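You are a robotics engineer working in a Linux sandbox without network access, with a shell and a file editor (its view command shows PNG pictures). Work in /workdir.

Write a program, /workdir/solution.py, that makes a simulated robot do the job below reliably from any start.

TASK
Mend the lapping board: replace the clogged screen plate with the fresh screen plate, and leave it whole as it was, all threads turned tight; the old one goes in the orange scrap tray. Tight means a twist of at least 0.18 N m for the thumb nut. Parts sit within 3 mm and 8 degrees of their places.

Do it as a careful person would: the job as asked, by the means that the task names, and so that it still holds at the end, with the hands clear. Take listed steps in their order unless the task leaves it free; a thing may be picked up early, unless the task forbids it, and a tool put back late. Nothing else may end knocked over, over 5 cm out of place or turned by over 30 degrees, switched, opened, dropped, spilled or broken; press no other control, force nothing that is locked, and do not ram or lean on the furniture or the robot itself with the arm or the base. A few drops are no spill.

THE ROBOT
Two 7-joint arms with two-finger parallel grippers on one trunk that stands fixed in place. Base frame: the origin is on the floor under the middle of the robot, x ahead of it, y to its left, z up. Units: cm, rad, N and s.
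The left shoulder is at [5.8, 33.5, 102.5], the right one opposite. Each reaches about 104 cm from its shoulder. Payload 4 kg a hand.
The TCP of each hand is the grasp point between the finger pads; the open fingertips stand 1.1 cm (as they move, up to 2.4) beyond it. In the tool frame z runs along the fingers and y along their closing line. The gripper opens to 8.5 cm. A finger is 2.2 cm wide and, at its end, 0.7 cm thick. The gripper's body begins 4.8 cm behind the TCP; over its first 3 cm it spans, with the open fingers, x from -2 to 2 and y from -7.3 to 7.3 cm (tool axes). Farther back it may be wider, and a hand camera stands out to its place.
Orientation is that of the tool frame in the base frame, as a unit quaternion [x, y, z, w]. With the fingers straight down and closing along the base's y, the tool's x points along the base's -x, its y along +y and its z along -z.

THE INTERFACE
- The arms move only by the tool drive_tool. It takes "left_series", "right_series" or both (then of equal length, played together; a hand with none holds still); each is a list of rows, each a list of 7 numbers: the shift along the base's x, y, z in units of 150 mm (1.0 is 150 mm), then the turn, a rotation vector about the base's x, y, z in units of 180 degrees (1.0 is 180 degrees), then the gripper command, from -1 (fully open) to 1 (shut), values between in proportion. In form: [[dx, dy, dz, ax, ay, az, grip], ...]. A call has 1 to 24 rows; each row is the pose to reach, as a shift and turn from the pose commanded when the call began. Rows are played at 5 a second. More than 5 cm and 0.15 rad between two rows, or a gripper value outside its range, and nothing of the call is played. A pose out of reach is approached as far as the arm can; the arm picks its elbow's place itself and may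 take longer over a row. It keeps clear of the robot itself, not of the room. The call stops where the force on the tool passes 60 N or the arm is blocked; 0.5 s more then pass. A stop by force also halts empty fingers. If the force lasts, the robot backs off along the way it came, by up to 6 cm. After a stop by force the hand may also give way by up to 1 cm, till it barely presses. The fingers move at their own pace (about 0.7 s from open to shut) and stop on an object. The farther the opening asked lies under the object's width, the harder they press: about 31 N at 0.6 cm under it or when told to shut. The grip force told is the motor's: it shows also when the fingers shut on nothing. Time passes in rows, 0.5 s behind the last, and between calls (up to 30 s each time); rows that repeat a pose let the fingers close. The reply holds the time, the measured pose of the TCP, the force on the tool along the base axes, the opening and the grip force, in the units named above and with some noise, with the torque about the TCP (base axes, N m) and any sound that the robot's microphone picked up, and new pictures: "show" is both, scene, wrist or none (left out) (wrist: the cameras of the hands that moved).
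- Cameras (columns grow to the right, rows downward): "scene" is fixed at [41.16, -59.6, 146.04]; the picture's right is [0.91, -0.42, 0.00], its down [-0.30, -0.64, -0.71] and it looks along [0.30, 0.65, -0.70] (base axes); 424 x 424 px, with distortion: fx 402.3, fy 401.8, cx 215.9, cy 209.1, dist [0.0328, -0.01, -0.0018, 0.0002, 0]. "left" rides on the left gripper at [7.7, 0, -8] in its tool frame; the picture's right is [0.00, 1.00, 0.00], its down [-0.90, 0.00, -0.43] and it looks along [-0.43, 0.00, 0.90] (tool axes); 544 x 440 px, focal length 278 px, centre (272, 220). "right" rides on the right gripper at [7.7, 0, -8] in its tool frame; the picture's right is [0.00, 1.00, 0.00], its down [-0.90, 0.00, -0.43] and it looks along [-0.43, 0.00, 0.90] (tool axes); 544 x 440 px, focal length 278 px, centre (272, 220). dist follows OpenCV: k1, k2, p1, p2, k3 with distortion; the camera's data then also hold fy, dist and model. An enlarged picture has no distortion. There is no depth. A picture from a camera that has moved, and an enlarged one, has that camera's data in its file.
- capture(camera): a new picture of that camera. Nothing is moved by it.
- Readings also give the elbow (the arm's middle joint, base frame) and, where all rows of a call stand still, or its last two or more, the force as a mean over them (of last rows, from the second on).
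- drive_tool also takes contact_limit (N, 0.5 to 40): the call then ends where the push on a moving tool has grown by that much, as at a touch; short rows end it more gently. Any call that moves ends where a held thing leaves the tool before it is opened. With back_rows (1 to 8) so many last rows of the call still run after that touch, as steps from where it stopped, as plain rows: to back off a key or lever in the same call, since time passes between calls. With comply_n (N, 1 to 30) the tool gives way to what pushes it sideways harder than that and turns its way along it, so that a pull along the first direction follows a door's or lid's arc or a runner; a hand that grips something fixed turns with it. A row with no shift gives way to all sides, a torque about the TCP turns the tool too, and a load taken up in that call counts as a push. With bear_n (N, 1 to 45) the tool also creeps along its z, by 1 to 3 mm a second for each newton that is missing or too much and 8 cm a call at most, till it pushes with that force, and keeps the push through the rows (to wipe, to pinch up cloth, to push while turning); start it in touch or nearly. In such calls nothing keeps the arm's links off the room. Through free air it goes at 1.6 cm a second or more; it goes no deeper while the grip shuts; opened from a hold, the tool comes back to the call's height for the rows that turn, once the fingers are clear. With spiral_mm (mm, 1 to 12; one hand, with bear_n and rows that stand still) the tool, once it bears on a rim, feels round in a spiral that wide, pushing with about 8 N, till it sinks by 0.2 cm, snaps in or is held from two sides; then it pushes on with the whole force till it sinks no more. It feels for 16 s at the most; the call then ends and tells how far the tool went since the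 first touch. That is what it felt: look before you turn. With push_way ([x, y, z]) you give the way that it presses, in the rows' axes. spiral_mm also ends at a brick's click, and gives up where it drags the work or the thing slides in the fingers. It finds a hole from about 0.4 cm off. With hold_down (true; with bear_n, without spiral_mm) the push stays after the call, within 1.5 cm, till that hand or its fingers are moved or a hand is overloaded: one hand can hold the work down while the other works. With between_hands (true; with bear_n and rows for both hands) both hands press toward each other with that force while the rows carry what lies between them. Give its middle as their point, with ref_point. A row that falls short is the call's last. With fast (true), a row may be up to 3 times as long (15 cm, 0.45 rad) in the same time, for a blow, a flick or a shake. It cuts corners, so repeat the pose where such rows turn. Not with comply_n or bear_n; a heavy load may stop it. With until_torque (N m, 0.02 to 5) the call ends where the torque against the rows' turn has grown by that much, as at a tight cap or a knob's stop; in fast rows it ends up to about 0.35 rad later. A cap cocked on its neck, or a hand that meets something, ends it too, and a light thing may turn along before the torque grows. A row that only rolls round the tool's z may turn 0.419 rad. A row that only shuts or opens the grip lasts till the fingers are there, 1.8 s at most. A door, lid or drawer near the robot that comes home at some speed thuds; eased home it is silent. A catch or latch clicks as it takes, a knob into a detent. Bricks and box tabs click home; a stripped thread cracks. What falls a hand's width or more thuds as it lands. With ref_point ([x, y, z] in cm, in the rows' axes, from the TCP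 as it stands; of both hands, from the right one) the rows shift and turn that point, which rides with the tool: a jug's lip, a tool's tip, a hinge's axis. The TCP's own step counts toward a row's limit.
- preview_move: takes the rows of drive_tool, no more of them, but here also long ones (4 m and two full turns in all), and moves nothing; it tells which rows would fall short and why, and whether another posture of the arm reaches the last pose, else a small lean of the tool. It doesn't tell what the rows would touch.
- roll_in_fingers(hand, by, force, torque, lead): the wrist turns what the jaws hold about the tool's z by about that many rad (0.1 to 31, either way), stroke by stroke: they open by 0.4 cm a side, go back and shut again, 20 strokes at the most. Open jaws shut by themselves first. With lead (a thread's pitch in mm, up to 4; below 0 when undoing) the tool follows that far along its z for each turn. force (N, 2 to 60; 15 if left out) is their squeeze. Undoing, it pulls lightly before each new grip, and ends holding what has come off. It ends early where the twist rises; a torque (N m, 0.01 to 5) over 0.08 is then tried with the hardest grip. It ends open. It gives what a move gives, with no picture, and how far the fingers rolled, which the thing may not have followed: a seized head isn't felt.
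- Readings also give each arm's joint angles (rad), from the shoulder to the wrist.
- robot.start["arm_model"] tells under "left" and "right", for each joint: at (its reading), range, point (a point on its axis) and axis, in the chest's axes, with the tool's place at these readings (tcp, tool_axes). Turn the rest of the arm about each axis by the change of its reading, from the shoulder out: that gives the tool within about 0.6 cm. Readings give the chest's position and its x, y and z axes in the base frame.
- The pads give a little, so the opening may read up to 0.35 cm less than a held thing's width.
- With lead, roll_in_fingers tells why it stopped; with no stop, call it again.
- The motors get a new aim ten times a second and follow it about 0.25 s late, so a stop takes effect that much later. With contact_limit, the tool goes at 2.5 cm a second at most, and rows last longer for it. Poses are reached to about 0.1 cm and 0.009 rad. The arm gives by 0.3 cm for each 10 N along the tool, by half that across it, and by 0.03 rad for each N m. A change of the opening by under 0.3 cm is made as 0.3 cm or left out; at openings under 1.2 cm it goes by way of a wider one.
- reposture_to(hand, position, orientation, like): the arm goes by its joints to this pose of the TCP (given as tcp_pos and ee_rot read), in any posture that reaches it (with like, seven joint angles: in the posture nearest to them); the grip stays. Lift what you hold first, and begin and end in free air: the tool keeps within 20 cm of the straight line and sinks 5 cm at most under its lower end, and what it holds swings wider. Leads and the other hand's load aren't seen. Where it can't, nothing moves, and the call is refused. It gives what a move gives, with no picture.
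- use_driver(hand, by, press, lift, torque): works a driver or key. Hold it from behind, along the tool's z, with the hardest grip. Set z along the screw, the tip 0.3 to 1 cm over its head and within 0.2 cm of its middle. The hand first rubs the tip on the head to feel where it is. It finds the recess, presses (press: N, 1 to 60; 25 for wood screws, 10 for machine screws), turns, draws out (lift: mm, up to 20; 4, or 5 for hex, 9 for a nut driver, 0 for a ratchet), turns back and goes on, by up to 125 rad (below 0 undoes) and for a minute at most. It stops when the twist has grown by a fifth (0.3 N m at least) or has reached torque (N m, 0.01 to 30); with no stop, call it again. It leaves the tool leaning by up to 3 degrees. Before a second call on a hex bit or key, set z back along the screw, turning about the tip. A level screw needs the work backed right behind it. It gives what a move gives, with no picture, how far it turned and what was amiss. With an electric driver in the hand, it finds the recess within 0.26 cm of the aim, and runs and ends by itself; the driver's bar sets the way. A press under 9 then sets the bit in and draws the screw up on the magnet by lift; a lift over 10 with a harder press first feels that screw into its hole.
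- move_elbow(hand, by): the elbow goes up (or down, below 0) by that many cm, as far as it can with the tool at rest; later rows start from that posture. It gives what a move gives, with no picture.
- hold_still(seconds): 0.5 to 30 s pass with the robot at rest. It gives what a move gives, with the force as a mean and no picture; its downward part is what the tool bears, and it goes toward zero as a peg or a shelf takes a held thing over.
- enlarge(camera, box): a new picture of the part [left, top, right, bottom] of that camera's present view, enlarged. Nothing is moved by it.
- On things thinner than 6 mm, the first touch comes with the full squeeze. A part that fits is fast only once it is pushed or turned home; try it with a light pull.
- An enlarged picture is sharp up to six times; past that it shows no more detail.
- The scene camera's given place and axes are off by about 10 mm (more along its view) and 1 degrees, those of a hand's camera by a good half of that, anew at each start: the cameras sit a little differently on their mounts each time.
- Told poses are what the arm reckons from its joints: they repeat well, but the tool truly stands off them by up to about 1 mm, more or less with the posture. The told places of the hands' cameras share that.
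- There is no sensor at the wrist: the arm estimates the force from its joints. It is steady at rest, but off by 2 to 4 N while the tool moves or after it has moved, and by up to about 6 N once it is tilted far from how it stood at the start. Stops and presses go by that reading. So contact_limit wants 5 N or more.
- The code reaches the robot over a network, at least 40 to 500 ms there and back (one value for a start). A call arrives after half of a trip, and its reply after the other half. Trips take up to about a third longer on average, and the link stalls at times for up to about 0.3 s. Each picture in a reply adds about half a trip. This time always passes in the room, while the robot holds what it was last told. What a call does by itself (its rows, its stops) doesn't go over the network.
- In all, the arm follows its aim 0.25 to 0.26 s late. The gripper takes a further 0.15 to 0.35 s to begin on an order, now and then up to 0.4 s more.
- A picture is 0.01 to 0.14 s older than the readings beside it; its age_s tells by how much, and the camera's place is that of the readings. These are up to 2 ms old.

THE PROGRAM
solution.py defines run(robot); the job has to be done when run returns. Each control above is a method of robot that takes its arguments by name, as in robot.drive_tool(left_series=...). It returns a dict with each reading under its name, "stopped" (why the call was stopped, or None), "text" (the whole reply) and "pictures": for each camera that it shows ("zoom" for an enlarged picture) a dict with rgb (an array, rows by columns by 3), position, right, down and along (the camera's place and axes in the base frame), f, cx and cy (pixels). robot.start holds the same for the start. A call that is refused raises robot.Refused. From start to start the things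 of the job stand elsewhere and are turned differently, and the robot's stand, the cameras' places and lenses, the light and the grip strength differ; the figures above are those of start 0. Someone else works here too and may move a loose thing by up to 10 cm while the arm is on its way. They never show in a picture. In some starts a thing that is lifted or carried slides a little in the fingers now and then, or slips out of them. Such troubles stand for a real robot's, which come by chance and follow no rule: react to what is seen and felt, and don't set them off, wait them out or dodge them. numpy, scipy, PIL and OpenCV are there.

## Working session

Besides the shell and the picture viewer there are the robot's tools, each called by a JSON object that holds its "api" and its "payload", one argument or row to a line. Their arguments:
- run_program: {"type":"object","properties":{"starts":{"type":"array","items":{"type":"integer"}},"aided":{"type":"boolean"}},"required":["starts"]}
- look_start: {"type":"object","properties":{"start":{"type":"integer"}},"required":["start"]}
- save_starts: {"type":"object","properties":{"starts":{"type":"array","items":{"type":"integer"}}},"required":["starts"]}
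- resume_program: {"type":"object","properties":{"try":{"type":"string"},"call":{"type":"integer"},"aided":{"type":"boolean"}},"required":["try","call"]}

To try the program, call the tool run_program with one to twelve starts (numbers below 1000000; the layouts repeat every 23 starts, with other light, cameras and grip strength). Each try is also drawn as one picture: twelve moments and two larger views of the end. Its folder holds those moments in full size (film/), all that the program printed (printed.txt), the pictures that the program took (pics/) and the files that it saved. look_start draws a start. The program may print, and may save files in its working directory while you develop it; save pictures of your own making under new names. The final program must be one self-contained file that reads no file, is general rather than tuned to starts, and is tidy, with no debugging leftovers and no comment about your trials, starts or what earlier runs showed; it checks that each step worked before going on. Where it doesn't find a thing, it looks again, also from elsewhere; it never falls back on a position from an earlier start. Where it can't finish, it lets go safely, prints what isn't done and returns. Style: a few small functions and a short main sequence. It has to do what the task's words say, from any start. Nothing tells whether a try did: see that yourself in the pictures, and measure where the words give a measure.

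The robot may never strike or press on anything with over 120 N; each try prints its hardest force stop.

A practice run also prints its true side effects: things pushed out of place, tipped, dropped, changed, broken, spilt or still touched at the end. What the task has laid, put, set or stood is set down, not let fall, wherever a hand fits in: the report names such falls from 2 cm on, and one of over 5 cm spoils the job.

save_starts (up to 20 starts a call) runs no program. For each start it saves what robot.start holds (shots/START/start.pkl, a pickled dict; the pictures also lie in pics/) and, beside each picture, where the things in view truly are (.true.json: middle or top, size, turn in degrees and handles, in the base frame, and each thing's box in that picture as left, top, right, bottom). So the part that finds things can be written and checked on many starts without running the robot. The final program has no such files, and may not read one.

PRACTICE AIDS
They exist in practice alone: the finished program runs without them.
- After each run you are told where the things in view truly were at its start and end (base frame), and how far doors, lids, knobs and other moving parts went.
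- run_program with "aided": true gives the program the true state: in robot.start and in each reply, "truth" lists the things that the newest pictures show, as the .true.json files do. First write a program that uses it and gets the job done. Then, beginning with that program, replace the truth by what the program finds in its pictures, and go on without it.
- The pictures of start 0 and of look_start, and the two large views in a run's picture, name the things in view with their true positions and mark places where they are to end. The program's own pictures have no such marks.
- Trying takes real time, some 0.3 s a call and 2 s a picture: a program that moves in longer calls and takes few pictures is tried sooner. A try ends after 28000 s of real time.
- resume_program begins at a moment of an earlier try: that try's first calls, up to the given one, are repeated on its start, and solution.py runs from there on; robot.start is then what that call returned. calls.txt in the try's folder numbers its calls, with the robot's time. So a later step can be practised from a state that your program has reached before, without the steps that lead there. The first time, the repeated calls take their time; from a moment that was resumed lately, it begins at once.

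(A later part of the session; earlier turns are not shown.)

```bash
cd /workdir; cp solution.py clean_039.py; rm -rf src_039; cp -r src src_039; sed -n 1,480p solution.py
```

```text
"""Replace the screen plate of the lapping board.

Nuts, collars, fence and clamps are laid on the table, the clogged plate goes into the tray, and the board
is built up again on the fresh plate. The hand cameras measure each part before and after it is moved.

Lengths are in cm and angles in rad. A pose is a 4x4 matrix in the base frame. The frame of a part
lies in its top face; the board's x runs from stud to stud and its y points to the fence side.
"""
from contextlib import suppress
from dataclasses import dataclass
from itertools import product

import cv2
import numpy as np
from scipy.optimize import least_squares
from scipy.spatial.transform import Rotation

PI = np.pi
UP = np.array([0.0, 0.0, 1.0])
inv, norm = np.linalg.inv, np.linalg.norm


class Mishap(Exception):
    """Something went amiss that another attempt may mend."""


class Trouble(Exception):
    """A step could not be finished."""


# ---------------------------------------------------------------- poses

def pose(xyz=(0, 0, 0), yaw=0.0, pitch=0.0, roll=0.0):
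    m = np.eye(4)
    m[:3, :3] = Rotation.from_euler("ZYX", [yaw, pitch, roll]).as_matrix()
    m[:3, 3] = xyz
    return m


def twist(v):
    """Poses for rows of a shift and a rotation vector."""
    v = np.asarray(v, float)
    m = np.zeros(v.shape[:-1] + (4, 4))
    m[..., :3, :3] = Rotation.from_rotvec(v[..., 3:]).as_matrix()
    m[..., :3, 3] = v[..., :3]
    m[..., 3, 3] = 1
    return m


def apply(m, points):
    """The points, moved by one pose or by each of several."""
    shift = m[:3, 3] if m.ndim == 2 else m[:, None, :3, 3]
    return np.asarray(points, float) @ np.swapaxes(m[..., :3, :3], -1, -2) + shift


def shifted(m, by):
    return pose(by) @ m


def rotvec(m):
    return Rotation.from_matrix(m[:3, :3]).as_rotvec()


def yaw_of(m):
    return np.arctan2(m[1, 0], m[0, 0])


def angle_between(a, b):
    return np.arccos(np.clip((np.sum(a[:3, :3] * b[:3, :3]) - 1) / 2, -1, 1))


def wrap(angle, period=2 * PI):
    return (angle + period / 2) % period - period / 2


def apart(a, b):
    """Distance between two poses as seen from above."""
    return norm(a[:2, 3] - b[:2, 3])


# ---------------------------------------------------------------- the things of the job

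def line(a, b, z, side=False, gap=0.25):
    """Edge samples (point, direction, normal); the lower edge of a side counts only while that side is seen."""
    a, b = np.array([*a, z], float), np.array([*b, z], float)
    count = max(int(norm(b - a) / gap), 2)
    along = (b - a) / norm(b - a)
    points = a + np.outer((np.arange(count) + 0.5) / count, b - a)
    return np.hstack([points, np.tile(np.r_[along, side * np.cross(along, UP)], (count, 1))])


def oblong(x0, x1, y0, y1, z, side=False, gap=0.25):
    corners = [(x0, y0), (x1, y0), (x1, y1), (x0, y1)]
    return np.vstack([line(corners[i - 1], corners[i], z, side, gap) for i in range(4)])


def block(x0, x1, y0, y1, height, gap=0.25, top=0.0):
    return np.vstack([oblong(x0, x1, y0, y1, top, gap=gap), oblong(x0, x1, y0, y1, top - height, True, 2 * gap)])


def ring(radius, z, x=0.0, side=False, count=32):
    angle = np.arange(count) * 2 * PI / count
    out = np.column_stack([np.cos(angle), np.sin(angle), 0 * angle])
    return np.hstack([radius * out + [x, 0, z], np.cross(UP, out), side * out])


def patch(x0, x1, y0, y1, gap=0.4):
    """Points that cover a rectangle."""
    xs, ys = (np.linspace(a, b, int((b - a) / gap) + 2) for a, b in ((x0, x1), (y0, y1)))
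    return np.array(list(product(xs, ys, [0.0])))


@dataclass
class Grip:
    width: float
    depth: float            # of the fingertips under the top face
    deepest: float          # the same for the lower corner of a leaning finger
    y: float = 0.0
    shift: float = 0.0      # toward the camera, so that it sees the nearer hole of a long part


@dataclass(eq=False)
class Shape:
    size: tuple
    turns: int              # in how many positions per turn it looks the same
    edges: list
    tints: list = ()        # a colour with the points of the top face that have it; shiny parts have none
    grip: Grip = None
    telltales: list = ()    # stretches of the outline that its look-alikes lack
    proper: np.ndarray = None   # of a part that has tumbled: the frame that it has when it lies the right way up

    def __post_init__(self):
        self.edges = np.vstack(self.edges)
        self.long = self.size[0] > 10
        self.high = np.array([self.size[0] / 2, self.size[1] / 2, 0])
        self.low = -self.high - self.size[2] * UP
        self.corners = np.array(list(product(*zip(self.low, self.high))))

    def alike(self, at):
        """The poses in which it looks the same as in this one."""
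        return [at @ pose(yaw=2 * PI * k / self.turns) for k in range(self.turns)]


@dataclass(eq=False)
class Thing:
    name: str
    shape: Shape
    seat: np.ndarray = None     # its place on the board
    seated: bool = False
    at: np.ndarray = None
    lost: bool = False
    doubted: bool = False       # it has been missed in its place once
    balked: tuple = ()          # poses of the hand at which a grasp has failed

    def __post_init__(self):
        self.kind = self.shape  # its shape when it lies the right way up

    def covers(self, other):
        """Whether its place on the board lies over that of the other part."""
        return self.seat[2, 3] > other.seat[2, 3] and self.seat[0, 3] * other.seat[0, 3] >= 0

    def marks(self):
        """Its middle and its holes: the points at which it may be taken for another part."""
        return apply(self.at, [(x, 0, 0) for x in ((0, -STUD_X, STUD_X) if self.shape.long else (0,))])


TABLE, BASE_TOP, STUD_TIP, TRAY_RIM, TRAY_FLOOR, REST_TOP = 74.0, 75.2, 81.0, 76.8, 74.4, 75.2
STUD_X, THREAD_PITCH, THREAD_LENGTH = 10.0, 0.1, 0.65
ROUND = 12

# A colour: the logarithms of red over green, blue over green and green, less those of the table; then a tolerance.
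BLUE, RED, ORANGE = (-0.19, 0.27, -0.7, 0.22), (0.66, 0.02, -0.9, 0.33), (0.49, -0.45, -0.45, 0.3)
GREEN, WOOD, MESH = (-0.5, -0.17, -0.3, 0.3), (0.11, -0.19, -0.2, 0.15), (0.02, 0.0, -0.75, 0.14)

PLATE_EDGES = [block(-11.6, 11.6, -2.8, 2.8, 0.8), ring(0.4, 0, STUD_X), ring(0.4, 0, -STUD_X),
               line((8.78, -2.8), (8.78, 2.8), 0), line((-8.78, -2.8), (-8.78, 2.8), 0)]
PLATE_ENDS = np.vstack([patch(9.2, 11.2, -2.4, 2.4), patch(-11.2, -9.2, -2.4, 2.4)])
PLATE_GRIP = Grip(5.6, 0.8, 1.3, shift=1.2)

OLD_PLATE = Shape((23.2, 5.6, 0.8), 2, PLATE_EDGES, [(GREEN, patch(-6, 6, -1.6, 1.6))], PLATE_GRIP)
FRESH_PLATE = Shape((23.2, 5.6, 0.8), 2, PLATE_EDGES, [(MESH, patch(-8, 8, -2, 2)), (WOOD, PLATE_ENDS)], PLATE_GRIP)
FENCE = Shape((23.0, 5.6, 1.9), 1,
              [block(8.5, 11.5, -2.8, 2.8, 0.8), block(-11.5, -8.5, -2.8, 2.8, 0.8), block(-8.5, 8.5, 1.6, 2.8, 1.9),
               ring(0.42, 0, STUD_X), ring(0.42, 0, -STUD_X)],
              [(RED, np.vstack([PLATE_ENDS, patch(-8, 8, 2, 2.4)]))], Grip(1.2, 1.5, 1.6, y=2.2, shift=2.5))
CLAMP = Shape((4.4, 2.8, 1.2), 2, [block(-2.16, 2.16, -1.38, 1.38, 1.2, 0.12), ring(0.4, 0)],
              grip=Grip(2.8, 1.05, 1.05), telltales=[line((x, -1.38), (x, 1.38), 0, gap=0.12) for x in (-2.16, 2.16)])
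COLLAR = Shape((2.1, 2.1, 0.8), ROUND,
               [ring(0.335, -0.08), ring(0.42, 0), ring(1.05, 0, count=48), ring(1.05, -0.8, side=True)],
               grip=Grip(2.1, 0.68, 0.68))
NUT = Shape((2.9, 2.9, 1.5), ROUND, [ring(0.35, 0), ring(1.335, 0, count=48), ring(1.41, -0.1, side=True, count=48)],
            grip=Grip(2.85, 1.35, 1.35))
OVERTURNED_NUT = Shape(NUT.size, ROUND, [ring(0.425, 0), ring(0.765, 0, count=48), ring(1.335, -0.5, count=48),
                                         ring(1.41, -0.6, side=True)], grip=NUT.grip, proper=pose(-1.5 * UP, pitch=PI))
OVERTURNED_FENCE = Shape(FENCE.size, 1,
                         [block(-8.5, 8.5, 1.6, 2.8, 1.9), ring(0.42, -1.1, STUD_X), ring(0.42, -1.1, -STUD_X),
                          *(block(x, x + 3, -2.8, 2.8, 0.8, top=-1.1) for x in (-11.5, 8.5))],
                         FENCE.tints, FENCE.grip, proper=pose(-1.9 * UP, pitch=PI))
FENCE_ON_EDGE = Shape((23.0, 6.3, 1.2), 1,
                      [block(-8.5, 8.5, 1.25, 3.15, 1.2, 0.4),
                       *(block(x, x + 3, 2.35, 3.15, 5.6, 0.1, top=4.4) for x in (-11.5, 8.5))],
                      [(RED, patch(-8, 8, 1.6, 2.8))], Grip(1.9, 1.05, 1.08, y=2.2, shift=2.5),
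                      proper=pose((0, 3.15, 1.6), roll=-PI / 2))
LIES = {NUT: (NUT, OVERTURNED_NUT), FENCE: (FENCE, OVERTURNED_FENCE, FENCE_ON_EDGE)}
STUD = Shape((0.6, 0.6, 4.8), ROUND, [ring(0.2, 0), ring(0.3, -0.1)])
BOARD = Shape((26.2, 10.0, 1.2), 1,
              [block(-13.1, 13.1, -5, 5, 1.2), oblong(-5.05, 5.05, 3.35, 4.65, 0), oblong(-5.05, 5.05, -4.7, -3.4, 0)],
              [(BLUE, np.vstack([patch(6, 12.5, -4.6, -3.6), patch(-12.5, -6, -4.6, -3.6),
                                 patch(6, 12.5, 3.6, 4.6), patch(-12.5, -6, 3.6, 4.6)])),
               (RED, patch(-4.6, 4.6, 3.6, 4.4))])
TRAY = Shape((28.5, 11.5, 2.8), 2, [oblong(-13.9, 13.9, -5.5, 5.5, 0)],
             [(ORANGE, np.vstack([patch(-13, 13, -5, -4), patch(-13, 13, 4, 5)]))])


# ---------------------------------------------------------------- seeing

class View:
    """A picture with the pose of its camera. Whatever lies behind one of the boxes is left out of fits."""

    def __init__(self, picture, told, correction, boxes=()):
        self.told, self.camera = told, told @ correction
        self.focal, self.centre = picture["f"], np.array([picture["cx"], picture["cy"]]) - 0.5
        self.rgb = picture["rgb"]
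        self.tone = cv2.GaussianBlur(np.log(self.rgb.astype(np.float32) + 16), (0, 0), 0.9)
        self.boxes = list(boxes)

    def project(self, points):
        p = (points - self.camera[:3, 3]) @ self.camera[:3, :3]
        return self.centre + self.focal * p[..., :2] / np.maximum(p[..., 2:], 0.1)

    def inside(self, pixels, margin=3):
        return np.all((pixels > margin) & (pixels < np.array(self.rgb.shape[1::-1]) - 1 - margin), axis=-1)

    def clear(self, points):
        """Which points are not behind a box; a box is a pose with its lowest and highest corner."""
        free = np.ones(points.shape[:-1], bool)
        for frame, low, high in self.boxes:
            eye = apply(inv(frame), self.camera[:3, 3])
            ray = apply(inv(frame), points) - eye + 1e-9
            a, b = (low - eye) / ray, (high - eye) / ray
            free &= np.minimum(a, b).max(-1).clip(0) > np.maximum(a, b).min(-1).clip(max=0.995)
        return free

    def shown(self, edges, at):
        """The edge samples of a thing at this pose that face the camera and are not hidden."""
        points = apply(at, edges[:, :3])
        facing = np.sum(edges[:, 6:] @ at[:3, :3].T * (self.camera[:3, 3] - points), axis=1) >= 0
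        return edges[facing & self.clear(points)]

    def trace(self, edges, at):
        """Pixels and unit normals of edge samples."""
        pixels = self.project(apply(at, edges[:, :3]))
        along = self.project(apply(at, edges[:, :3] + 0.01 * edges[:, 3:6])) - pixels
        along /= norm(along, axis=-1, keepdims=True) + 1e-12
        return pixels, along[..., ::-1] * [1, -1]

    def gap(self, edges, a, b):
        """How far apart two poses of a thing look, across the lines of sight."""
        edges = self.shown(edges, a)
        points = edges[self.inside(self.trace(edges, a)[0]), :3]
        p, q = (apply(inv(self.camera) @ at, points) for at in (a, b))
        return np.median(norm(np.cross(p, q), axis=1) / norm(p, axis=1))


def sample(image, pixels, border=cv2.BORDER_REPLICATE):
    pixels = pixels.astype(np.float32)
    return cv2.remap(image, pixels[..., 0], pixels[..., 1], cv2.INTER_LINEAR, borderMode=border)


def edge_directions(tone, blur):
    """The doubled angle of the edges near each pixel, as a vector that is short where there is no clear edge."""
    gx, gy = (cv2.Sobel(tone, cv2.CV_32F, *d, scale=1 / 8) for d in ((1, 0), (0, 1)))
    xx, yy, xy = ((a * b).sum(-1) for a, b in ((gx, gx), (gy, gy), (gx, gy)))
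    strength = xx + yy + 3 * np.median(xx + yy) + 1e-4
    return cv2.GaussianBlur(np.dstack([xx - yy, 2 * xy]) / strength[..., None], (0, 0), blur)


def pixel_motion(view, edges, at):
    """How far each edge sample moves across itself for a unit step along or about each axis of the thing."""
    pixels, normals = view.trace(edges, at)
    moved = view.project(apply(at @ twist(1e-3 * np.eye(6)), edges[:, :3]))
    return np.sum((moved - pixels) * normals, axis=-1).T / 1e-3


def rough_poses(views, outline, guess, span):
    """The best few of a grid of poses within the span, and the grid's step in pixels."""
    sights = [(view, view.shown(outline, guess)) for view in views]
    reach = span * np.sqrt(np.mean(np.vstack([pixel_motion(*sight, guess) for sight in sights]) ** 2, axis=0))
    step = 2.0
    while np.prod(2 * np.round(reach / step) + 1) > 20000:
        step *= 1.15
    counts = np.round(reach / step).astype(int)
    grid = np.array(list(product(*(range(-n, n + 1) for n in counts))))
    poses, score, best = guess @ twist(grid * span / np.maximum(counts, 1)), 0, []
    for view, edges in sights:
        pixels, normals = view.trace(edges[::len(edges) // 130 + 1], poses)
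        found = sample(edge_directions(view.tone, 0.7 * step), pixels, cv2.BORDER_CONSTANT)
        score += np.mean(found[..., 0] * (2 * normals[..., 0] ** 2 - 1) + found[..., 1] * 2 * normals.prod(-1), axis=1)
    for _ in range(min(3 * len(views), len(grid))):
        best.append(np.argmax(score))
        score[np.abs(grid - grid[best[-1]]).max(axis=1) <= 1] = -np.inf
    return poses[best], step


def edge_offsets(view, pixels, normals, width):
    """For each sample the way in pixels to the clearest edge nearby, and how clear that edge is (0 to 1)."""
    ways = np.arange(-np.ceil(width) - 2, np.ceil(width) + 2.5)
    across, along = pixels[:, None] + ways[:, None] * normals[:, None], normals[:, None, ::-1] * [1, -1]
    profile = np.mean([sample(view.tone, across + k * along) for k in (-2, -1, 0, 1, 2)], axis=0)
    slope = norm(profile[:, 2:] - profile[:, :-2], axis=-1)
    left, peak, right = slope[:, :-2], slope[:, 1:-1], slope[:, 2:]
    clarity = ((peak >= left) & (peak > right)) * peak ** 2 / (peak ** 2 + 0.05 ** 2)
    pick = np.arange(len(pixels)), np.argmax(np.sqrt(clarity * peak) * np.exp(-(ways[2:-2] / width) ** 2), axis=1)
    between = 0.5 * (right - left) / (2 * peak - left - right).clip(1e-6)
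    return ways[2:-2][pick[1]] + between[pick].clip(-0.5, 0.5), clarity[pick] * view.inside(pixels)


def share_found(view, outline, at, slack=0.0):
    """How much of the outline at this pose lies on edges of the picture (0 to 1)."""
    edges = view.shown(outline, at)
    if len(edges) < 12:
        return 0.0
    pixels, normals = view.trace(edges, at)
    width = max(1.5, slack * view.focal / norm((at - view.camera)[:3, 3]))
    offsets, clarity = edge_offsets(view, pixels, normals, width / 0.75)
    return np.sum(clarity * np.exp(-(offsets / width) ** 2)) / max(view.inside(pixels).sum(), 0.4 * len(edges), 12)


def look_alike(view, shape, at):
    """Whether a telltale stretch of the outline should be seen here and is not."""
    in_view = [edges for edges in shape.telltales if len(view.shown(edges, at)) > 15]
    return any(share_found(view, edges, at, 0.12) < 0.35 for edges in in_view)


def refine(views, outline, start, guess, span, step):
    """Pull the outline onto the edges of the pictures."""
    at, free, prior = start, span > 0, 1 / span[span > 0] ** 2
    for width in np.geomspace(2 * step + 1, 2.0, 8):
        sights = [(view, view.shown(outline, at)) for view in views]
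        if min(len(edges) for _, edges in sights) < 12:
            break
        offsets, clarity = np.hstack([edge_offsets(view, *view.trace(edges, at), width) for view, edges in sights])
        motion = np.vstack([pixel_motion(*sight, at) for sight in sights])[:, free]
        off = inv(guess) @ at
        off = np.r_[off[:3, 3], rotvec(off)][free]
        change = np.zeros(6)
        for _ in range(3):
            weight = clarity / (1 + ((offsets - motion @ change[free]) / (0.5 * width)) ** 2) ** 2 * 20 / len(offsets)
            pull = motion.T @ (weight * offsets) - prior * off
            change[free] = np.linalg.solve(motion.T * weight @ motion + np.diag(prior), pull)
        at = at @ twist(change)
    return at


def fit(views, shape, guess, span):
    """The pose near the guess whose outline matches the pictures best, and how well it matches the worst of them.

    The span tells how far to search along and about the thing's own axes.
    """
    span = np.multiply(span, (1, 1, 1, 1, 1, shape.turns != ROUND), dtype=float)
    if any(len(view.shown(shape.edges, guess)) < 12 for view in views):
        return guess, 0.0
    starts, step = rough_poses(views, shape.edges, guess, span)
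    poses = [refine(views, shape.edges, start, guess, span, step) for start in starts]
    scores = [min(share_found(view, shape.edges, at) for view in views) for at in poses]
    return poses[np.argmax(scores)], max(scores)


def fit_in_depth(views, shape, guess):
    """Like fit, for a part that may lie at any height over the table, and aslant if that matches clearly better."""
    best, pitch = (guess, 0.0), 0.15 if shape.long else 0.45
    for roll, aslant in ((0, False), (0, True), (-0.3, True), (0.3, True), (-0.6, True), (0.6, True)):
        at = guess @ pose(roll=roll)
        for span in ((1.2, 1.2, 1.8, 0.15, pitch, 0.08), (0.4, 0.4, 0.5, 0.15, pitch / 3, 0.02)):
            at, _ = fit(views, shape, at, np.multiply(span, (1, 1, 1, aslant, aslant, 1)))
        score = min(fit([view], shape, at, (0.15, 0.15, 0.35, 0, 0, 0.01))[1] for view in views)
        possible = at[2, 2] > 0.65 and apply(at, (0, shape.grip.y, -shape.size[2]))[2] > TABLE - 0.5
        if possible and score > best[1] + 0.05:
            best = at, score
    return best


# ---------------------------------------------------------------- searching

PLAN_CELL, WORKPLACE = 0.5, ((40, -56), (98, 68))


def floor_plan(z, cell, area=WORKPLACE):
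    """Points on a level plane between two corners; rows run along y and columns along x."""
    x, y = np.meshgrid(*(np.arange(low, high, cell) for low, high in zip(*area)))
    return np.dstack([x, y, np.full_like(x, z)])


def table_tone(tones):
    """The usual tone among the bright ones."""
    return np.median(tones[tones[:, 1] > np.percentile(tones[:, 1], 85) - 0.5], axis=0)


def from_above(view, points):
    """Tone of the picture at the points, less that of the table, and which of the points it shows."""
    pixels = view.project(points)
    seen = view.inside(pixels) & view.clear(points)
    tone = sample(view.tone, pixels)
    return tone - table_tone(tone[seen]), seen


def likeness(tone, colour):
    red, green, blue = np.moveaxis(tone, -1, 0)
    gap = (red - green - colour[0]) ** 2 + (blue - green - colour[1]) ** 2 + (0.25 * (green - colour[2])) ** 2
    return np.exp(-gap / colour[3] ** 2)


def share_tinted(view, shape, at):
    """How much of the top face has the colours that it should have (0 to 1)."""
    tone = view.tone - table_tone(view.tone.reshape(-1, 3))
    under = [likeness(sample(tone, view.project(apply(at, local))[None]), colour) for colour, local in shape.tints]
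    return min(map(np.mean, under), default=1.0)


def bare_table(view):
    """Which cells of the floor plan the picture shows as bare table."""
    tone, seen = from_above(view, floor_plan(TABLE, PLAN_CELL))
    return seen & (likeness(tone, (0, 0, -0.1, 0.13)) > 0.4)


def stamp(points, cell, weights=1.0):
    """A pattern of points as a small picture around their origin."""
    cells = np.round(points[:, :2] / cell).astype(int)
    half = np.abs(cells).max()
    picture = np.zeros((2 * half + 1, 2 * half + 1), np.float32)
    np.add.at(picture, (cells[:, 1] + half, cells[:, 0] + half), weights / len(cells))
    return picture


def search(view, shape, z, area=WORKPLACE):
    """The best few matches in outline and colour of a level thing at this height, each with its score."""
    cell = max(0.12, shape.size[0] / 80)
    points = floor_plan(z, cell, area)
    tone, seen = from_above(view, points)
    edges = shape.edges[shape.edges[:, 2] == 0]
    directions = edge_directions(tone, 1.0) * seen[..., None]
    colours = [likeness(tone, colour) * seen for colour, _ in shape.tints]
    best, yaws = np.zeros(seen.shape), np.zeros(seen.shape)
    for yaw in np.arange(0, 2 * PI / shape.turns, 3.5 * cell / shape.size[0]):
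        def mean_under(layer, local, weights=1.0):
            pattern = stamp(apply(pose(yaw=yaw), local), cell, weights)
            return cv2.filter2D(layer, -1, pattern, borderType=cv2.BORDER_CONSTANT)

        angle = 2 * (np.arctan2(edges[:, 4], edges[:, 3]) + yaw)
        score = -(mean_under(directions[..., 0], edges[:, :3], np.cos(angle))
                  + mean_under(directions[..., 1], edges[:, :3], np.sin(angle)))
        for colour, (_, local) in zip(colours, shape.tints):
            score *= np.sqrt(mean_under(colour, local).clip(0))
        best, yaws = np.maximum(best, score), np.where(score > best, yaw, yaws)
    matches = []
    for _ in range(5):
        peak = np.unravel_index(best.argmax(), best.shape)
        matches.append((best[peak], pose(points[peak], yaws[peak])))
        best[norm(points - points[peak], axis=-1) < shape.size[1]] = 0
    return [match for match in matches if match[0] > (0.12 if shape.tints else 0.45)]


def ranked(matches):
    return [at for _, at in sorted(matches, key=lambda match: -match[0])]


# ---------------------------------------------------------------- moving

FLIP = np.diag([-1.0, 1.0, -1.0])
CAMERA = np.array([[0, 0.9027, 0.4302, -7.7], [1, 0, 0, 0], [0, 0.4302, -0.9027, 8], [0, 0, 0, 1]])
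WRIST, REACH, YAW_RANGE = 30.95, 72.5, 2.5
CLEAR = STUD_TIP + 1.3
WIDE_OPEN, FINGER_ROOM = 8.5, 1.4
USUAL_POSTURE = [-0.5, 0.5, -1.0, 1.5, 0.4, 1.4, 2.5]


def finger_length(width):
    """How far the fingertips stand beyond the TCP at this opening."""
    return 2.38 - 0.023 * (width - 1.2) ** 2
```

View /workdir/runs/039_start219/film.png

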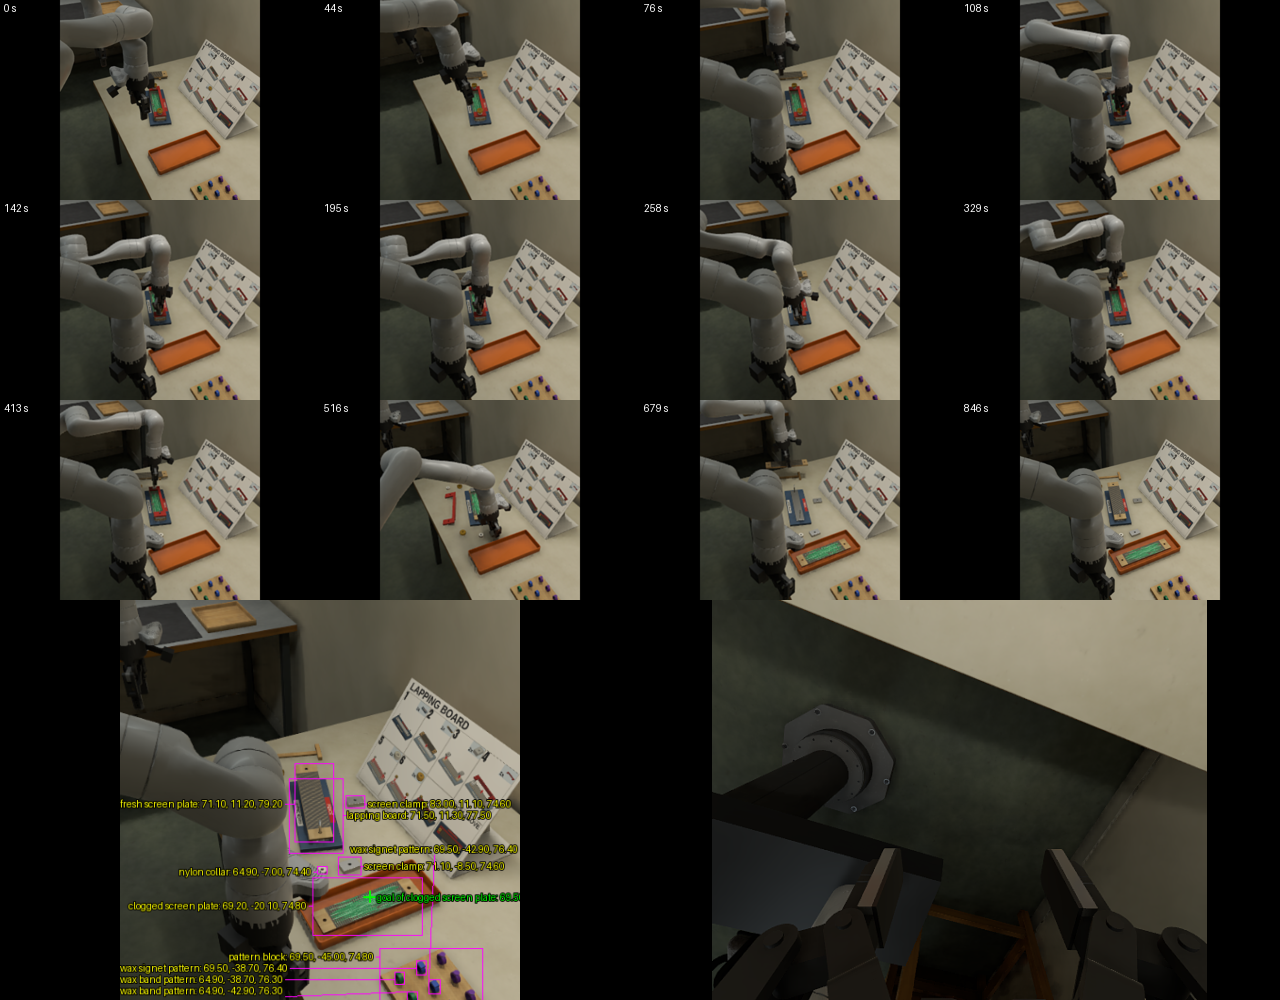

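```bash
cd /workdir; sed -n 480,920p solution.py
```

```text
def angles(at):
    """Yaw, roll and lean of a hand; the lean is about the closing line of the fingers and may pass the level."""
    return Rotation.from_matrix(at[:3, :3]).as_euler("ZXY")


class Hand:
    """An arm with its gripper and camera. In the hand's frame z points to the wrist and the camera lies toward -x."""

    def __init__(self, robot, side, sign):
        self.robot, self.side = robot, side
        self.shoulder = np.add(robot.start["chest position"], [5.8, 33.5 * sign, 0])
        self.rest, self.middle_yaw = (40, 42 * sign, 100), 2.8 * sign
        self.correction, self.calibrated = np.eye(4), False
        self.opening, self.load, self.hold, self.bias = WIDE_OPEN, None, None, None
        self.last_view = None
        self.read(robot.start)

    def order(self, control, **arguments):
        try:
            return getattr(self.robot, control)(**arguments)
        except self.robot.Refused as refusal:
            raise Mishap(f"{control} was refused ({refusal})") from refusal

    def read(self, reply):
        """Take over the readings of a reply, and notice when the load is gone."""
        self.at = pose(reply[self.side + "_tcp_pos"])
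        self.at[:3, :3] = Rotation.from_quat(reply[self.side + "_ee_rot"]).as_matrix() @ FLIP
        self.width, self.joints = reply[self.side + "_gripper_width"], reply[self.side + "_joint angles"]
        wound = self.middle_yaw - np.sign(self.middle_yaw) * self.joints[6]
        self.yaw = wound + wrap(angles(self.at)[0] - wound)
        if self.load:
            self.load.at = self.at @ self.hold
            if self.width < self.load.shape.grip.width - 0.6:
                thing, self.load = self.load, None
                thing.lost = True
                raise Mishap(f"the {thing.name} has left the fingers")
        return reply

    def coordinates(self, at):
        """Place, yaw, roll and lean, with the yaw counted so that the wrist can turn there."""
        yaw, roll, lean = angles(at)
        near = self.yaw if abs(wrap(yaw - self.yaw)) < 0.2 else self.middle_yaw
        return np.r_[at[:3, 3], near + wrap(yaw - near), roll, lean]

    def stretch(self, at):
        """Distance from the shoulder to the wrist."""
        return norm(at[:3, 3] + WRIST * at[:3, 2] - self.shoulder)

    def strain(self, at):
        """How awkward a pose is for the arm; over 100 where it can't be taken."""
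        stretch, turn = self.stretch(at), abs(wrap(yaw_of(at) - self.middle_yaw))
        return 100 * (stretch > REACH or turn > YAW_RANGE) + 0.3 * max(stretch - REACH + 3, 0) + 0.3 * turn

    def effort(self, at):
        return self.strain(at) + 0.2 * abs(self.coordinates(at)[3] - self.yaw)

    def pose_for(self, goal):
        """The easiest pose of the hand that brings its load to the goal."""
        options = [alike @ inv(self.hold) for alike in self.load.shape.alike(goal)]
        return min(options, key=lambda at: self.effort(self.raised(at)))

    def within_reach(self, at, reach=REACH):
        """The pose, drawn toward the shoulder as far as it has to be."""
        arm = at[:3, 3] + WRIST * at[:3, 2] - self.shoulder
        share = np.sqrt(reach ** 2 - arm[2] ** 2) / norm(arm[:2])
        return shifted(at, min(share - 1, 0) * arm * [1, 1, 0])

    def outward(self, at):
        """The yaw at which the camera stands on the side away from the shoulder."""
        way = self.shoulder - at[:3, 3]
        return np.arctan2(way[1], way[0])

    def raised(self, at, floor=CLEAR):
        """The pose, lifted till fingers and load pass over everything."""
        points = [apply(at, [(-1.1, 0, -2.4), (1.1, 0, -2.4)])]
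        if self.load:
            points.append(apply(at @ self.hold, self.load.shape.corners))
        return shifted(at, max(floor - np.vstack(points)[:, 2].min(), 0) * UP)

    def drive(self, steps, **limits):
        """Play shifts and turns that count from the present pose; gives why that was stopped, if it was."""
        grip = 1 - 2 * self.opening / WIDE_OPEN
        rows = [[*map(float, np.divide(step, [15, 15, 15, PI, PI, PI])), grip] for step in steps]
        return self.read(self.order("drive_tool", **{self.side + "_series": rows}, **limits))["stopped"]

    def path_to(self, target):
        """Poses on the way there, all within reach and near enough to each other to be played as rows."""
        start = self.coordinates(self.at)
        change = self.coordinates(target) - start
        count = int(max(norm(change[:3]) / 4, norm(change[3:]) / 0.12))
        while True:
            count += 1
            way = start + np.outer(np.arange(1, count + 1) / count, change)
            path = [self.within_reach(pose(c[:3], c[3], roll=c[4]) @ pose(pitch=c[5]), REACH + 0.8) for c in way]
            if norm(np.diff([at[:3, 3] for at in (self.at, *path)], axis=0), axis=1).max() < 4.5:
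                return path

    def go(self, target, **limits):
        for _ in range(6):
            path = self.path_to(target)
            steps = [np.r_[(at - self.at)[:3, 3], rotvec(at @ inv(self.at))] for at in path[:22]]
            if self.drive(steps + 2 * steps[-1:], **limits):
                raise Mishap(f"the {self.side} arm was stopped on its way")
            if len(path) <= 22 and norm((target - self.at)[:3, 3]) < 1 and angle_between(target, self.at) < 0.3:
                return
        raise Mishap(f"the {self.side} arm falls short")

    def unfold(self):
        """An arm with its shoulder or wrist turned over lacks reach; rise and take the usual posture."""
        if min(self.joints[1], self.joints[5]) > 0:
            return
        with suppress(Mishap):
            self.travel(self.raised(self.at, CLEAR + 12))
        if self.raised(self.at, CLEAR + 5)[2, 3] <= self.at[2, 3]:
            place = [*map(float, self.within_reach(pose((*self.at[:2, 3], 108)), REACH - 3)[:3, 3])]
            with suppress(Mishap):
                self.read(self.order("reposture_to", hand=self.side, position=place, orientation=[0, 1, 0, 0],
                                     like=USUAL_POSTURE))

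    def stand(self, at):
        """Stand upright at the place of this pose, with its yaw."""
        self.go(self.within_reach(pose(at[:3, 3], angles(at)[0])))

    def align(self, target):
        for _ in range(3):
            if apart(self.at, target) > 0.035 or angle_between(target, self.at) > 0.005:
                self.go(target)

    def travel(self, target):
        """Rise clear of everything and go to above the target."""
        if self.raised(self.at)[2, 3] > self.at[2, 3] + 0.3:
            self.go(self.raised(self.at))
        self.go(self.raised(target))

    def push(self, by, force):
        """A slow straight move that ends at a touch; gives whether it went all the way."""
        count = min(int(norm(by) / 0.4) + 1, 24)
        return not self.drive([np.r_[by, 0, 0, 0] * (k + 1) / count for k in range(count)], contact_limit=force)

    def feel_to(self, z, force, beyond=0.0):
        """Go up or down to this height, trying on after a touch while that gains way; gives how far above it ends."""
        for _ in range(4):
            before = self.at[2, 3]
            arrived = self.push((z - beyond - before) * UP, force)
            if arrived or abs(self.at[2, 3] - before) < 0.3 or abs(self.at[2, 3] - z) < 0.2:
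                break
        return self.at[2, 3] - z

    def hover(self, goal):
        """Bring the load, as it now lies in the fingers, over its goal; gives the hand's pose for that goal."""
        self.study_load()
        target = self.pose_for(goal)
        self.go(self.raised(target), contact_limit=15)
        self.align(self.raised(target))
        return target

    def lower(self, goal, slack, feelers):
        """Lower the load till it stands at its goal; where it catches on the way, rise and try a little aside."""
        for aside in feelers:
            gap = self.feel_to(self.hover(shifted(goal, aside))[2, 3], 5, beyond=0.9)
            if gap < -0.6:
                raise Mishap(f"the {self.load.name} found nothing to stand on")
            if gap < slack:
                return
        self.hover(goal)
        raise Mishap(f"the {self.load.name} stopped short of its place")

    def set_fingers(self, opening):
        self.opening = opening
        self.drive([np.zeros(6)])

    def stroke(self, angle, rise, opening, **limits):
        """Set the fingers, then roll the wrist."""
        self.opening, count = opening, int(abs(angle) / 0.4) + 1
        return self.drive([np.array([0, 0, rise, 0, 0, angle]) * k / count for k in range(count + 1)], **limits)

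    def screw(self, angle, torque):
        """Turn what lies between the fingers down its thread; gives whether the torque (N m) was reached."""
        reply = self.order("roll_in_fingers", hand=self.side, by=angle, force=30, torque=torque, lead=10 * THREAD_PITCH)
        self.read(reply)
        self.opening = self.width
        return "torque" in (reply["stopped"] or "")

    def straddle(self, target, thing):
        """Bring the open fingers down around the thing; beside one that lies aslant, the lower one stops early."""
        self.travel(target)
        self.align(self.raised(target))
        if self.feel_to(target[2, 3], 7) > 0.25 + abs(target[2, 1]):
            raise Mishap(f"the fingers met something above the {thing.name}")

    def check_width(self, thing):
        if abs(self.width - thing.shape.grip.width) > 0.4:
            raise Mishap(f"the fingers have not got the {thing.name}")

    def take(self, thing, hold):
        """Note the thing as held, and how it looks while its place is still known; gives whether it looks right."""
        self.check_width(thing)
        self.load, self.hold, thing.at, thing.seated = thing, hold, self.at @ hold, False
        seen = self.sight(thing, (0.8, 0.1, 0.5, 0, 0.1, 0.02))
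        right = seen is not None and self.last_view.gap(thing.shape.edges, thing.at, seen) < 0.45
        self.bias = inv(seen) @ thing.at if right and not thing.shape.long else np.eye(4)
        return right

    def let_go(self):
        self.load = None
        self.set_fingers(min(self.width + FINGER_ROOM, WIDE_OPEN))

    def retire(self):
        if norm(self.at[:3, 3] - self.rest) > 3:
            back = 0.15 * (self.shoulder - self.at[:3, 3]) * [1, 1, 0]
            self.travel(shifted(self.at, back + max(90 - self.at[2, 3], 0) * UP))
            self.go(pose(self.rest, self.middle_yaw))

    def boxes(self, thing):
        """What of the hand and its load may hide that thing from the camera."""
        half, tip = self.width / 2, -finger_length(self.width)
        own = [((-2, -7.3, 4.8), (2, 7.3, 15)),
               ((-1.2, half, tip), (1.2, half + 1.3, 2)), ((-1.2, -half - 1.3, tip), (1.2, -half, 2)),
               ((-1.8, half, 1), (1.8, 7.5, 9)), ((-1.8, -7.5, 1), (1.8, -half, 9))]
        boxes = [(self.at, np.array(low), np.array(high)) for low, high in own]
        if self.load and self.load is not thing:
            boxes.append((self.load.at, self.load.shape.low - 0.3, self.load.shape.high + 0.3))
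        return boxes

    def view(self, thing=None, margin=0.0):
        """A new picture: the whole view, or the part around a thing."""
        if thing is None:
            picture = self.order("capture", camera=self.side)["pictures"][self.side]
        else:
            local = np.vstack([thing.shape.edges[:, :3] + (x, y, 0) for x, y in product((-margin, margin), repeat=2)])
            points = apply(inv(self.at @ CAMERA @ self.correction) @ thing.at, local)
            pixels = (272, 220) + 278 * points[:, :2] / points[:, 2:].clip(1)
            low, high = pixels.min(0).clip(0, (544, 440)), pixels.max(0).clip(0, (544, 440))
            size = np.clip(np.max((high - low) / (544, 440)), 1 / 6, 1) * np.array([544, 440])
            corner = ((low + high - size) / 2).clip(0, (544, 440) - size)
            box = [float(v) for v in np.floor(np.r_[corner, corner + size])]
            picture = self.order("enlarge", camera=self.side, box=box)["pictures"]["zoom"]
        self.last_view = View(picture, self.at @ CAMERA, self.correction, self.boxes(thing))
        return self.last_view

    def sight(self, thing, span, least=0.45):
        """The thing's pose from a new picture, if it is seen near where it should be."""
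        view = self.view(thing, span[0] + 0.4)
        at, score = fit([view], thing.shape, thing.at, span)
        return None if score < least or thing.seated and look_alike(view, thing.shape, at) else at

    def misses(self, thing):
        """Whether the place of the thing is in view and the thing is not there."""
        seen, edges = self.sight(thing, (0.4, 0.4, 0, 0, 0, 0.03)), thing.shape.edges
        return seen is None and len(self.last_view.shown(edges, thing.at)) > len(edges) / 4

    def study_load(self):
        """See how the load lies in the fingers; the sight of a small part only tells whether it has slid."""
        thing = self.load
        for span in ((0.8, 0.1, 0.5, 0, 0.15, 0.02), (2.0, 0.1, 1.2, 0, 0.5, 0.02)):
            seen = self.sight(thing, span)
            if seen is not None:
                if thing.shape.long or self.last_view.gap(thing.shape.edges, thing.at, seen @ self.bias) > 0.1:
                    thing.at = seen @ self.bias
                    self.hold = inv(self.at) @ thing.at
                return


# ---------------------------------------------------------------- the workplace

LEANS = (0, 0.2, 0.35, 0.5, 0.6, -0.2, -0.35)
STROKE, TORQUES = 5.4, (0.3, 0.25, 0.21)
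FEELERS = np.array([(0, 0, 0)] + [(radius * np.cos(hour * PI / 6), radius * np.sin(hour * PI / 6), 0)
                                  for radius, hours in ((0.16, (0, 6, 2, 8, 4, 10)),
                                                        (0.3, (1, 7, 3, 9, 5, 11, 0, 6, 2, 8, 4, 10)))
                                  for hour in hours])
FENCE_TIPS = pose((0, 1.6, -1.9), roll=0.245) @ pose((0, -1.6, 1.9))       # off its studs, it tips onto its pads
MEETING, STAND_OFF = (64, 0, 100), pose(12 * UP)        # where the hands pass a part, and whence they come
ATTEMPTS = 8


def seat(z, x=0.0, yaw=0.0):
    return pose((x, 0, z - BASE_TOP), yaw)


def as_gripped(thing):
    """The thing's pose as it will be once the fingers have shut on it: they take a little roll out of the fence."""
    if thing.kind is not FENCE:
        return thing.at
    yaw, pitch, roll = Rotation.from_matrix(thing.at[:3, :3]).as_euler("ZYX")
    rail = np.array([0, FENCE.grip.y, 0])
    return pose(apply(thing.at, rail), yaw, pitch, roll - np.clip(roll, -0.3, 0.3)) @ pose(-rail)


def ways_to_lie(thing, at):
    """The shapes and rough poses that a part seen at this pose may have; the fence's pads may be on either side."""
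    poses = (at, at @ pose((0, 2 * FENCE.grip.y, 0), PI)) if thing.kind is FENCE else (at,)
    return product(LIES.get(thing.kind, [thing.kind]), poses)


def grasp_on(thing, yaw=0.0, lean=0.0, shift=0.0):
    """The pose of the hand in the frame of the thing."""
    grip, corner = thing.shape.grip, 1.1 * abs(np.sin(lean))
    depth = min(grip.depth, min(grip.deepest, apply(thing.at, (0, grip.y, 0))[2] - TABLE - 0.12) - corner)
    tips = pose((0, grip.y, 0), yaw) @ pose((shift - grip.shift, 0, -depth), pitch=lean)
    return tips @ pose(finger_length(grip.width) * UP)


def finger_points(grip):
    """Points on the outside of the opened fingers and their knuckles, in the hand's frame."""
    inner, tip = (grip.width + FINGER_ROOM) / 2, -finger_length(grip.width)
    spots = [(inner, tip), (inner + 0.8, tip), (inner + 1.4, tip + 1.5), (inner + 2.2, 2), (7.3, 4.6)]
    return np.array([(x, side * y, z) for x in (-1.1, 0, 1.1) for side in (-1, 1) for y, z in spots])


def meeting_poses(giver, taker):
    """Poses for two hands to meet, each from its own side; the taker's is given in the frame of the giver."""
    y = np.sign(giver.shoulder[1]) * (UP - taker[:3, 2])
    z = np.cross((1, 0, 0), y)
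    level = np.eye(4)
    level[:3, :3] = [axis / norm(axis) for axis in (np.cross(y, z), y, z)]
    options = [pose(MEETING, pitch=pitch) @ level @ pose(-taker[:3, 3] / 2) for pitch in (-PI / 4, 3 * PI / 4)]
    at = max(options, key=lambda at: (at + at @ taker)[:3, 2] @ (-1, 0, 0.5))       # wrists high and near
    return at, at @ taker


def second_grasp(giver):
    """The grasp by its proper top for the giver's load: away from its fingers or across them, easy on the wrist."""
    def merit(grasp):
        taker = giver.hold @ thing.shape.proper @ grasp
        return norm(taker[:3, 3]) - abs(taker[1, 1]) + 0.1 * meeting_poses(giver, taker)[1][:3, 0] @ (-1, 0, 1)

    thing, ends = giver.load, 2 if giver.load.shape.long else 24
    righted = Thing(thing.name, thing.kind, at=pose(MEETING))
    return max((grasp_on(righted, 2 * PI * k / ends) for k in range(ends)), key=merit)


class Bench:
    """Where the things are, and the ways to find and to move them."""

    def __init__(self, robot):
        self.hands = [Hand(robot, "left", 1), Hand(robot, "right", -1)]
        self.hand = self.hands[0]
        self.board, self.tray = Thing("lapping board", BOARD), Thing("scrap tray", TRAY)
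        self.fresh = Thing("fresh screen plate", FRESH_PLATE, seat(77.0))
        self.old = Thing("clogged screen plate", OLD_PLATE, seat(77.0), True)
        self.fence = Thing("guide fence", FENCE, seat(79.0), True)
        self.studs, self.clamps, self.collars, self.nuts = (
            [Thing(name, shape, seat(z, x, PI / 2), True) for x in (-STUD_X, STUD_X)]
            for name, shape, z in (("stud", STUD, STUD_TIP), ("screen clamp", CLAMP, 78.2),
                                   ("nylon collar", COLLAR, 79.8), ("thumb nut", NUT, 81.3)))
        self.stack = [self.fresh, *self.clamps, self.fence,
                      self.collars[0], self.nuts[0], self.collars[1], self.nuts[1]]
        self.things = [self.board, self.tray, self.old, *self.studs, *self.stack]
        self.table, self.reserved, self.blocked, self.retries = None, [], [], 0

    def persist(self, failure, step, *arguments):
        """Do a step; after a mishap, find again what has got lost and try anew."""
        for self.retries in range(ATTEMPTS):
            try:
                if self.hand.opening == 0 and not self.hand.load:
                    self.hand.let_go()
                for hand in self.hands:
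                    hand.unfold()
                for thing in self.things:
                    if thing.lost or len(thing.balked) in (3, 6):
                        self.look_for(thing)
                return step(*arguments)
            except Mishap as mishap:
                print(f"Trying again: {mishap}.")
        raise Trouble(failure)

    def hand_for(self, at):
        """The hand that is at work with a load, or else the nearer one."""
        return min(self.hands, key=lambda hand: (not hand.load, not hand.calibrated, hand.stretch(at)))

    def use(self, hand):
        """Take the other hand out of the way of this one."""
        for other in self.hands:
            if other is not hand:
                other.retire()
        self.hand = hand
        return hand

    def follow_board(self):
        for thing in self.things:
            if thing.seated:
                thing.at = self.board.at @ thing.seat

    # ------------------------------------------------------------ finding

    def survey(self):
        """Find board, tray and fresh plate; gives the pictures with the hands that took them."""
        left, right = self.hands
        heights, shots = {self.board: BASE_TOP, self.tray: TRAY_RIM, self.fresh: REST_TOP + 0.8}, []
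        for places in ([(right, 63, -22), (left, 63, 34), (right, 55, -14), (left, 55, 16)],
                       [(left, 68, 20), (right, 68, -30), (left, 60, 50), (right, 66, -6)]):
            for hand, x, y in places:
                hand.travel(hand.within_reach(pose((x, y, 106), PI, 0.2)))
                shots.append((hand, hand.view()))
            for thing, z in heights.items():
                matches = ranked(match for _, view in shots for match in search(view, thing.shape, z))
                thing.at = matches[0] if matches else None
            unseen = [thing.name for thing in heights if thing.at is None]
            if not unseen:
                self.follow_board()
                return shots
        raise Trouble(f"the {unseen[0]} was not found")

    def prepare(self):
        """Survey the table, set the hand cameras right on a nut and map where the table is bare."""
        shots = self.persist("the table could not be looked over", self.survey)
        for hand in reversed(self.hands):
            nut = min(self.nuts, key=lambda nut: hand.stretch(nut.at))
            if hand.stretch(nut.at) < REACH + 7:
                self.persist(f"the {hand.side} camera could not be set right", self.calibrate, hand, nut)
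        for hand, view in shots:
            view.camera = view.told @ hand.correction
        self.table = np.any([bare_table(view) for _, view in shots], axis=0)

    def calibrate(self, hand, nut):
        """Look at the nut from several sides, and find the camera mount that makes all sights agree."""
        def misfit(x):
            gaps = [apply(inv(told @ twist(x[:6])), (*x[6:], height)) for told, _ in sights]
            gaps = [np.r_[(p[:2] - q[:2] * p[2] / q[2]) / 0.02, (p[2] - q[2]) / 0.2] for p, (_, q) in zip(gaps, sights)]
            return np.r_[np.ravel(gaps), x[:3] / 0.6, x[3:6] / 0.012]

        self.use(hand)
        self.follow_board()
        sights, height, expected = [], nut.at[2, 3], nut.at
        for turn, *offset in ((0, 7.7, 0, 9), (0, 8, 3, 13), (-1.4, 2, 0, 5), (0, 2, 0, 4.5), (1.4, 2, 0, 4.5)):
            hand.travel(hand.within_reach(pose(nut.at[:3, 3], hand.outward(nut.at) + turn) @ pose(offset)))
            view = hand.view(nut, 2.4)
            at, score = fit([view], NUT, nut.at, (2.2, 2.2, 1.2, 0, 0, 0))
            if score > 0.4:
                sights.append((view.told, apply(inv(view.camera), at[:3, 3])))
                solved = least_squares(misfit, np.r_[np.zeros(6), at[:2, 3]])
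                hand.correction, nut.at = twist(solved.x[:6]), pose((*solved.x[6:], height))
        hand.calibrated = len(sights) == 5 and np.std(solved.fun[:-6]) < 1.5
        if not hand.calibrated:
            hand.correction, self.board.lost = np.eye(4), True
            raise Mishap("the sights of the nut do not agree")
        self.board.at = shifted(self.board.at, nut.at[:3, 3] - expected[:3, 3])
        self.follow_board()
```

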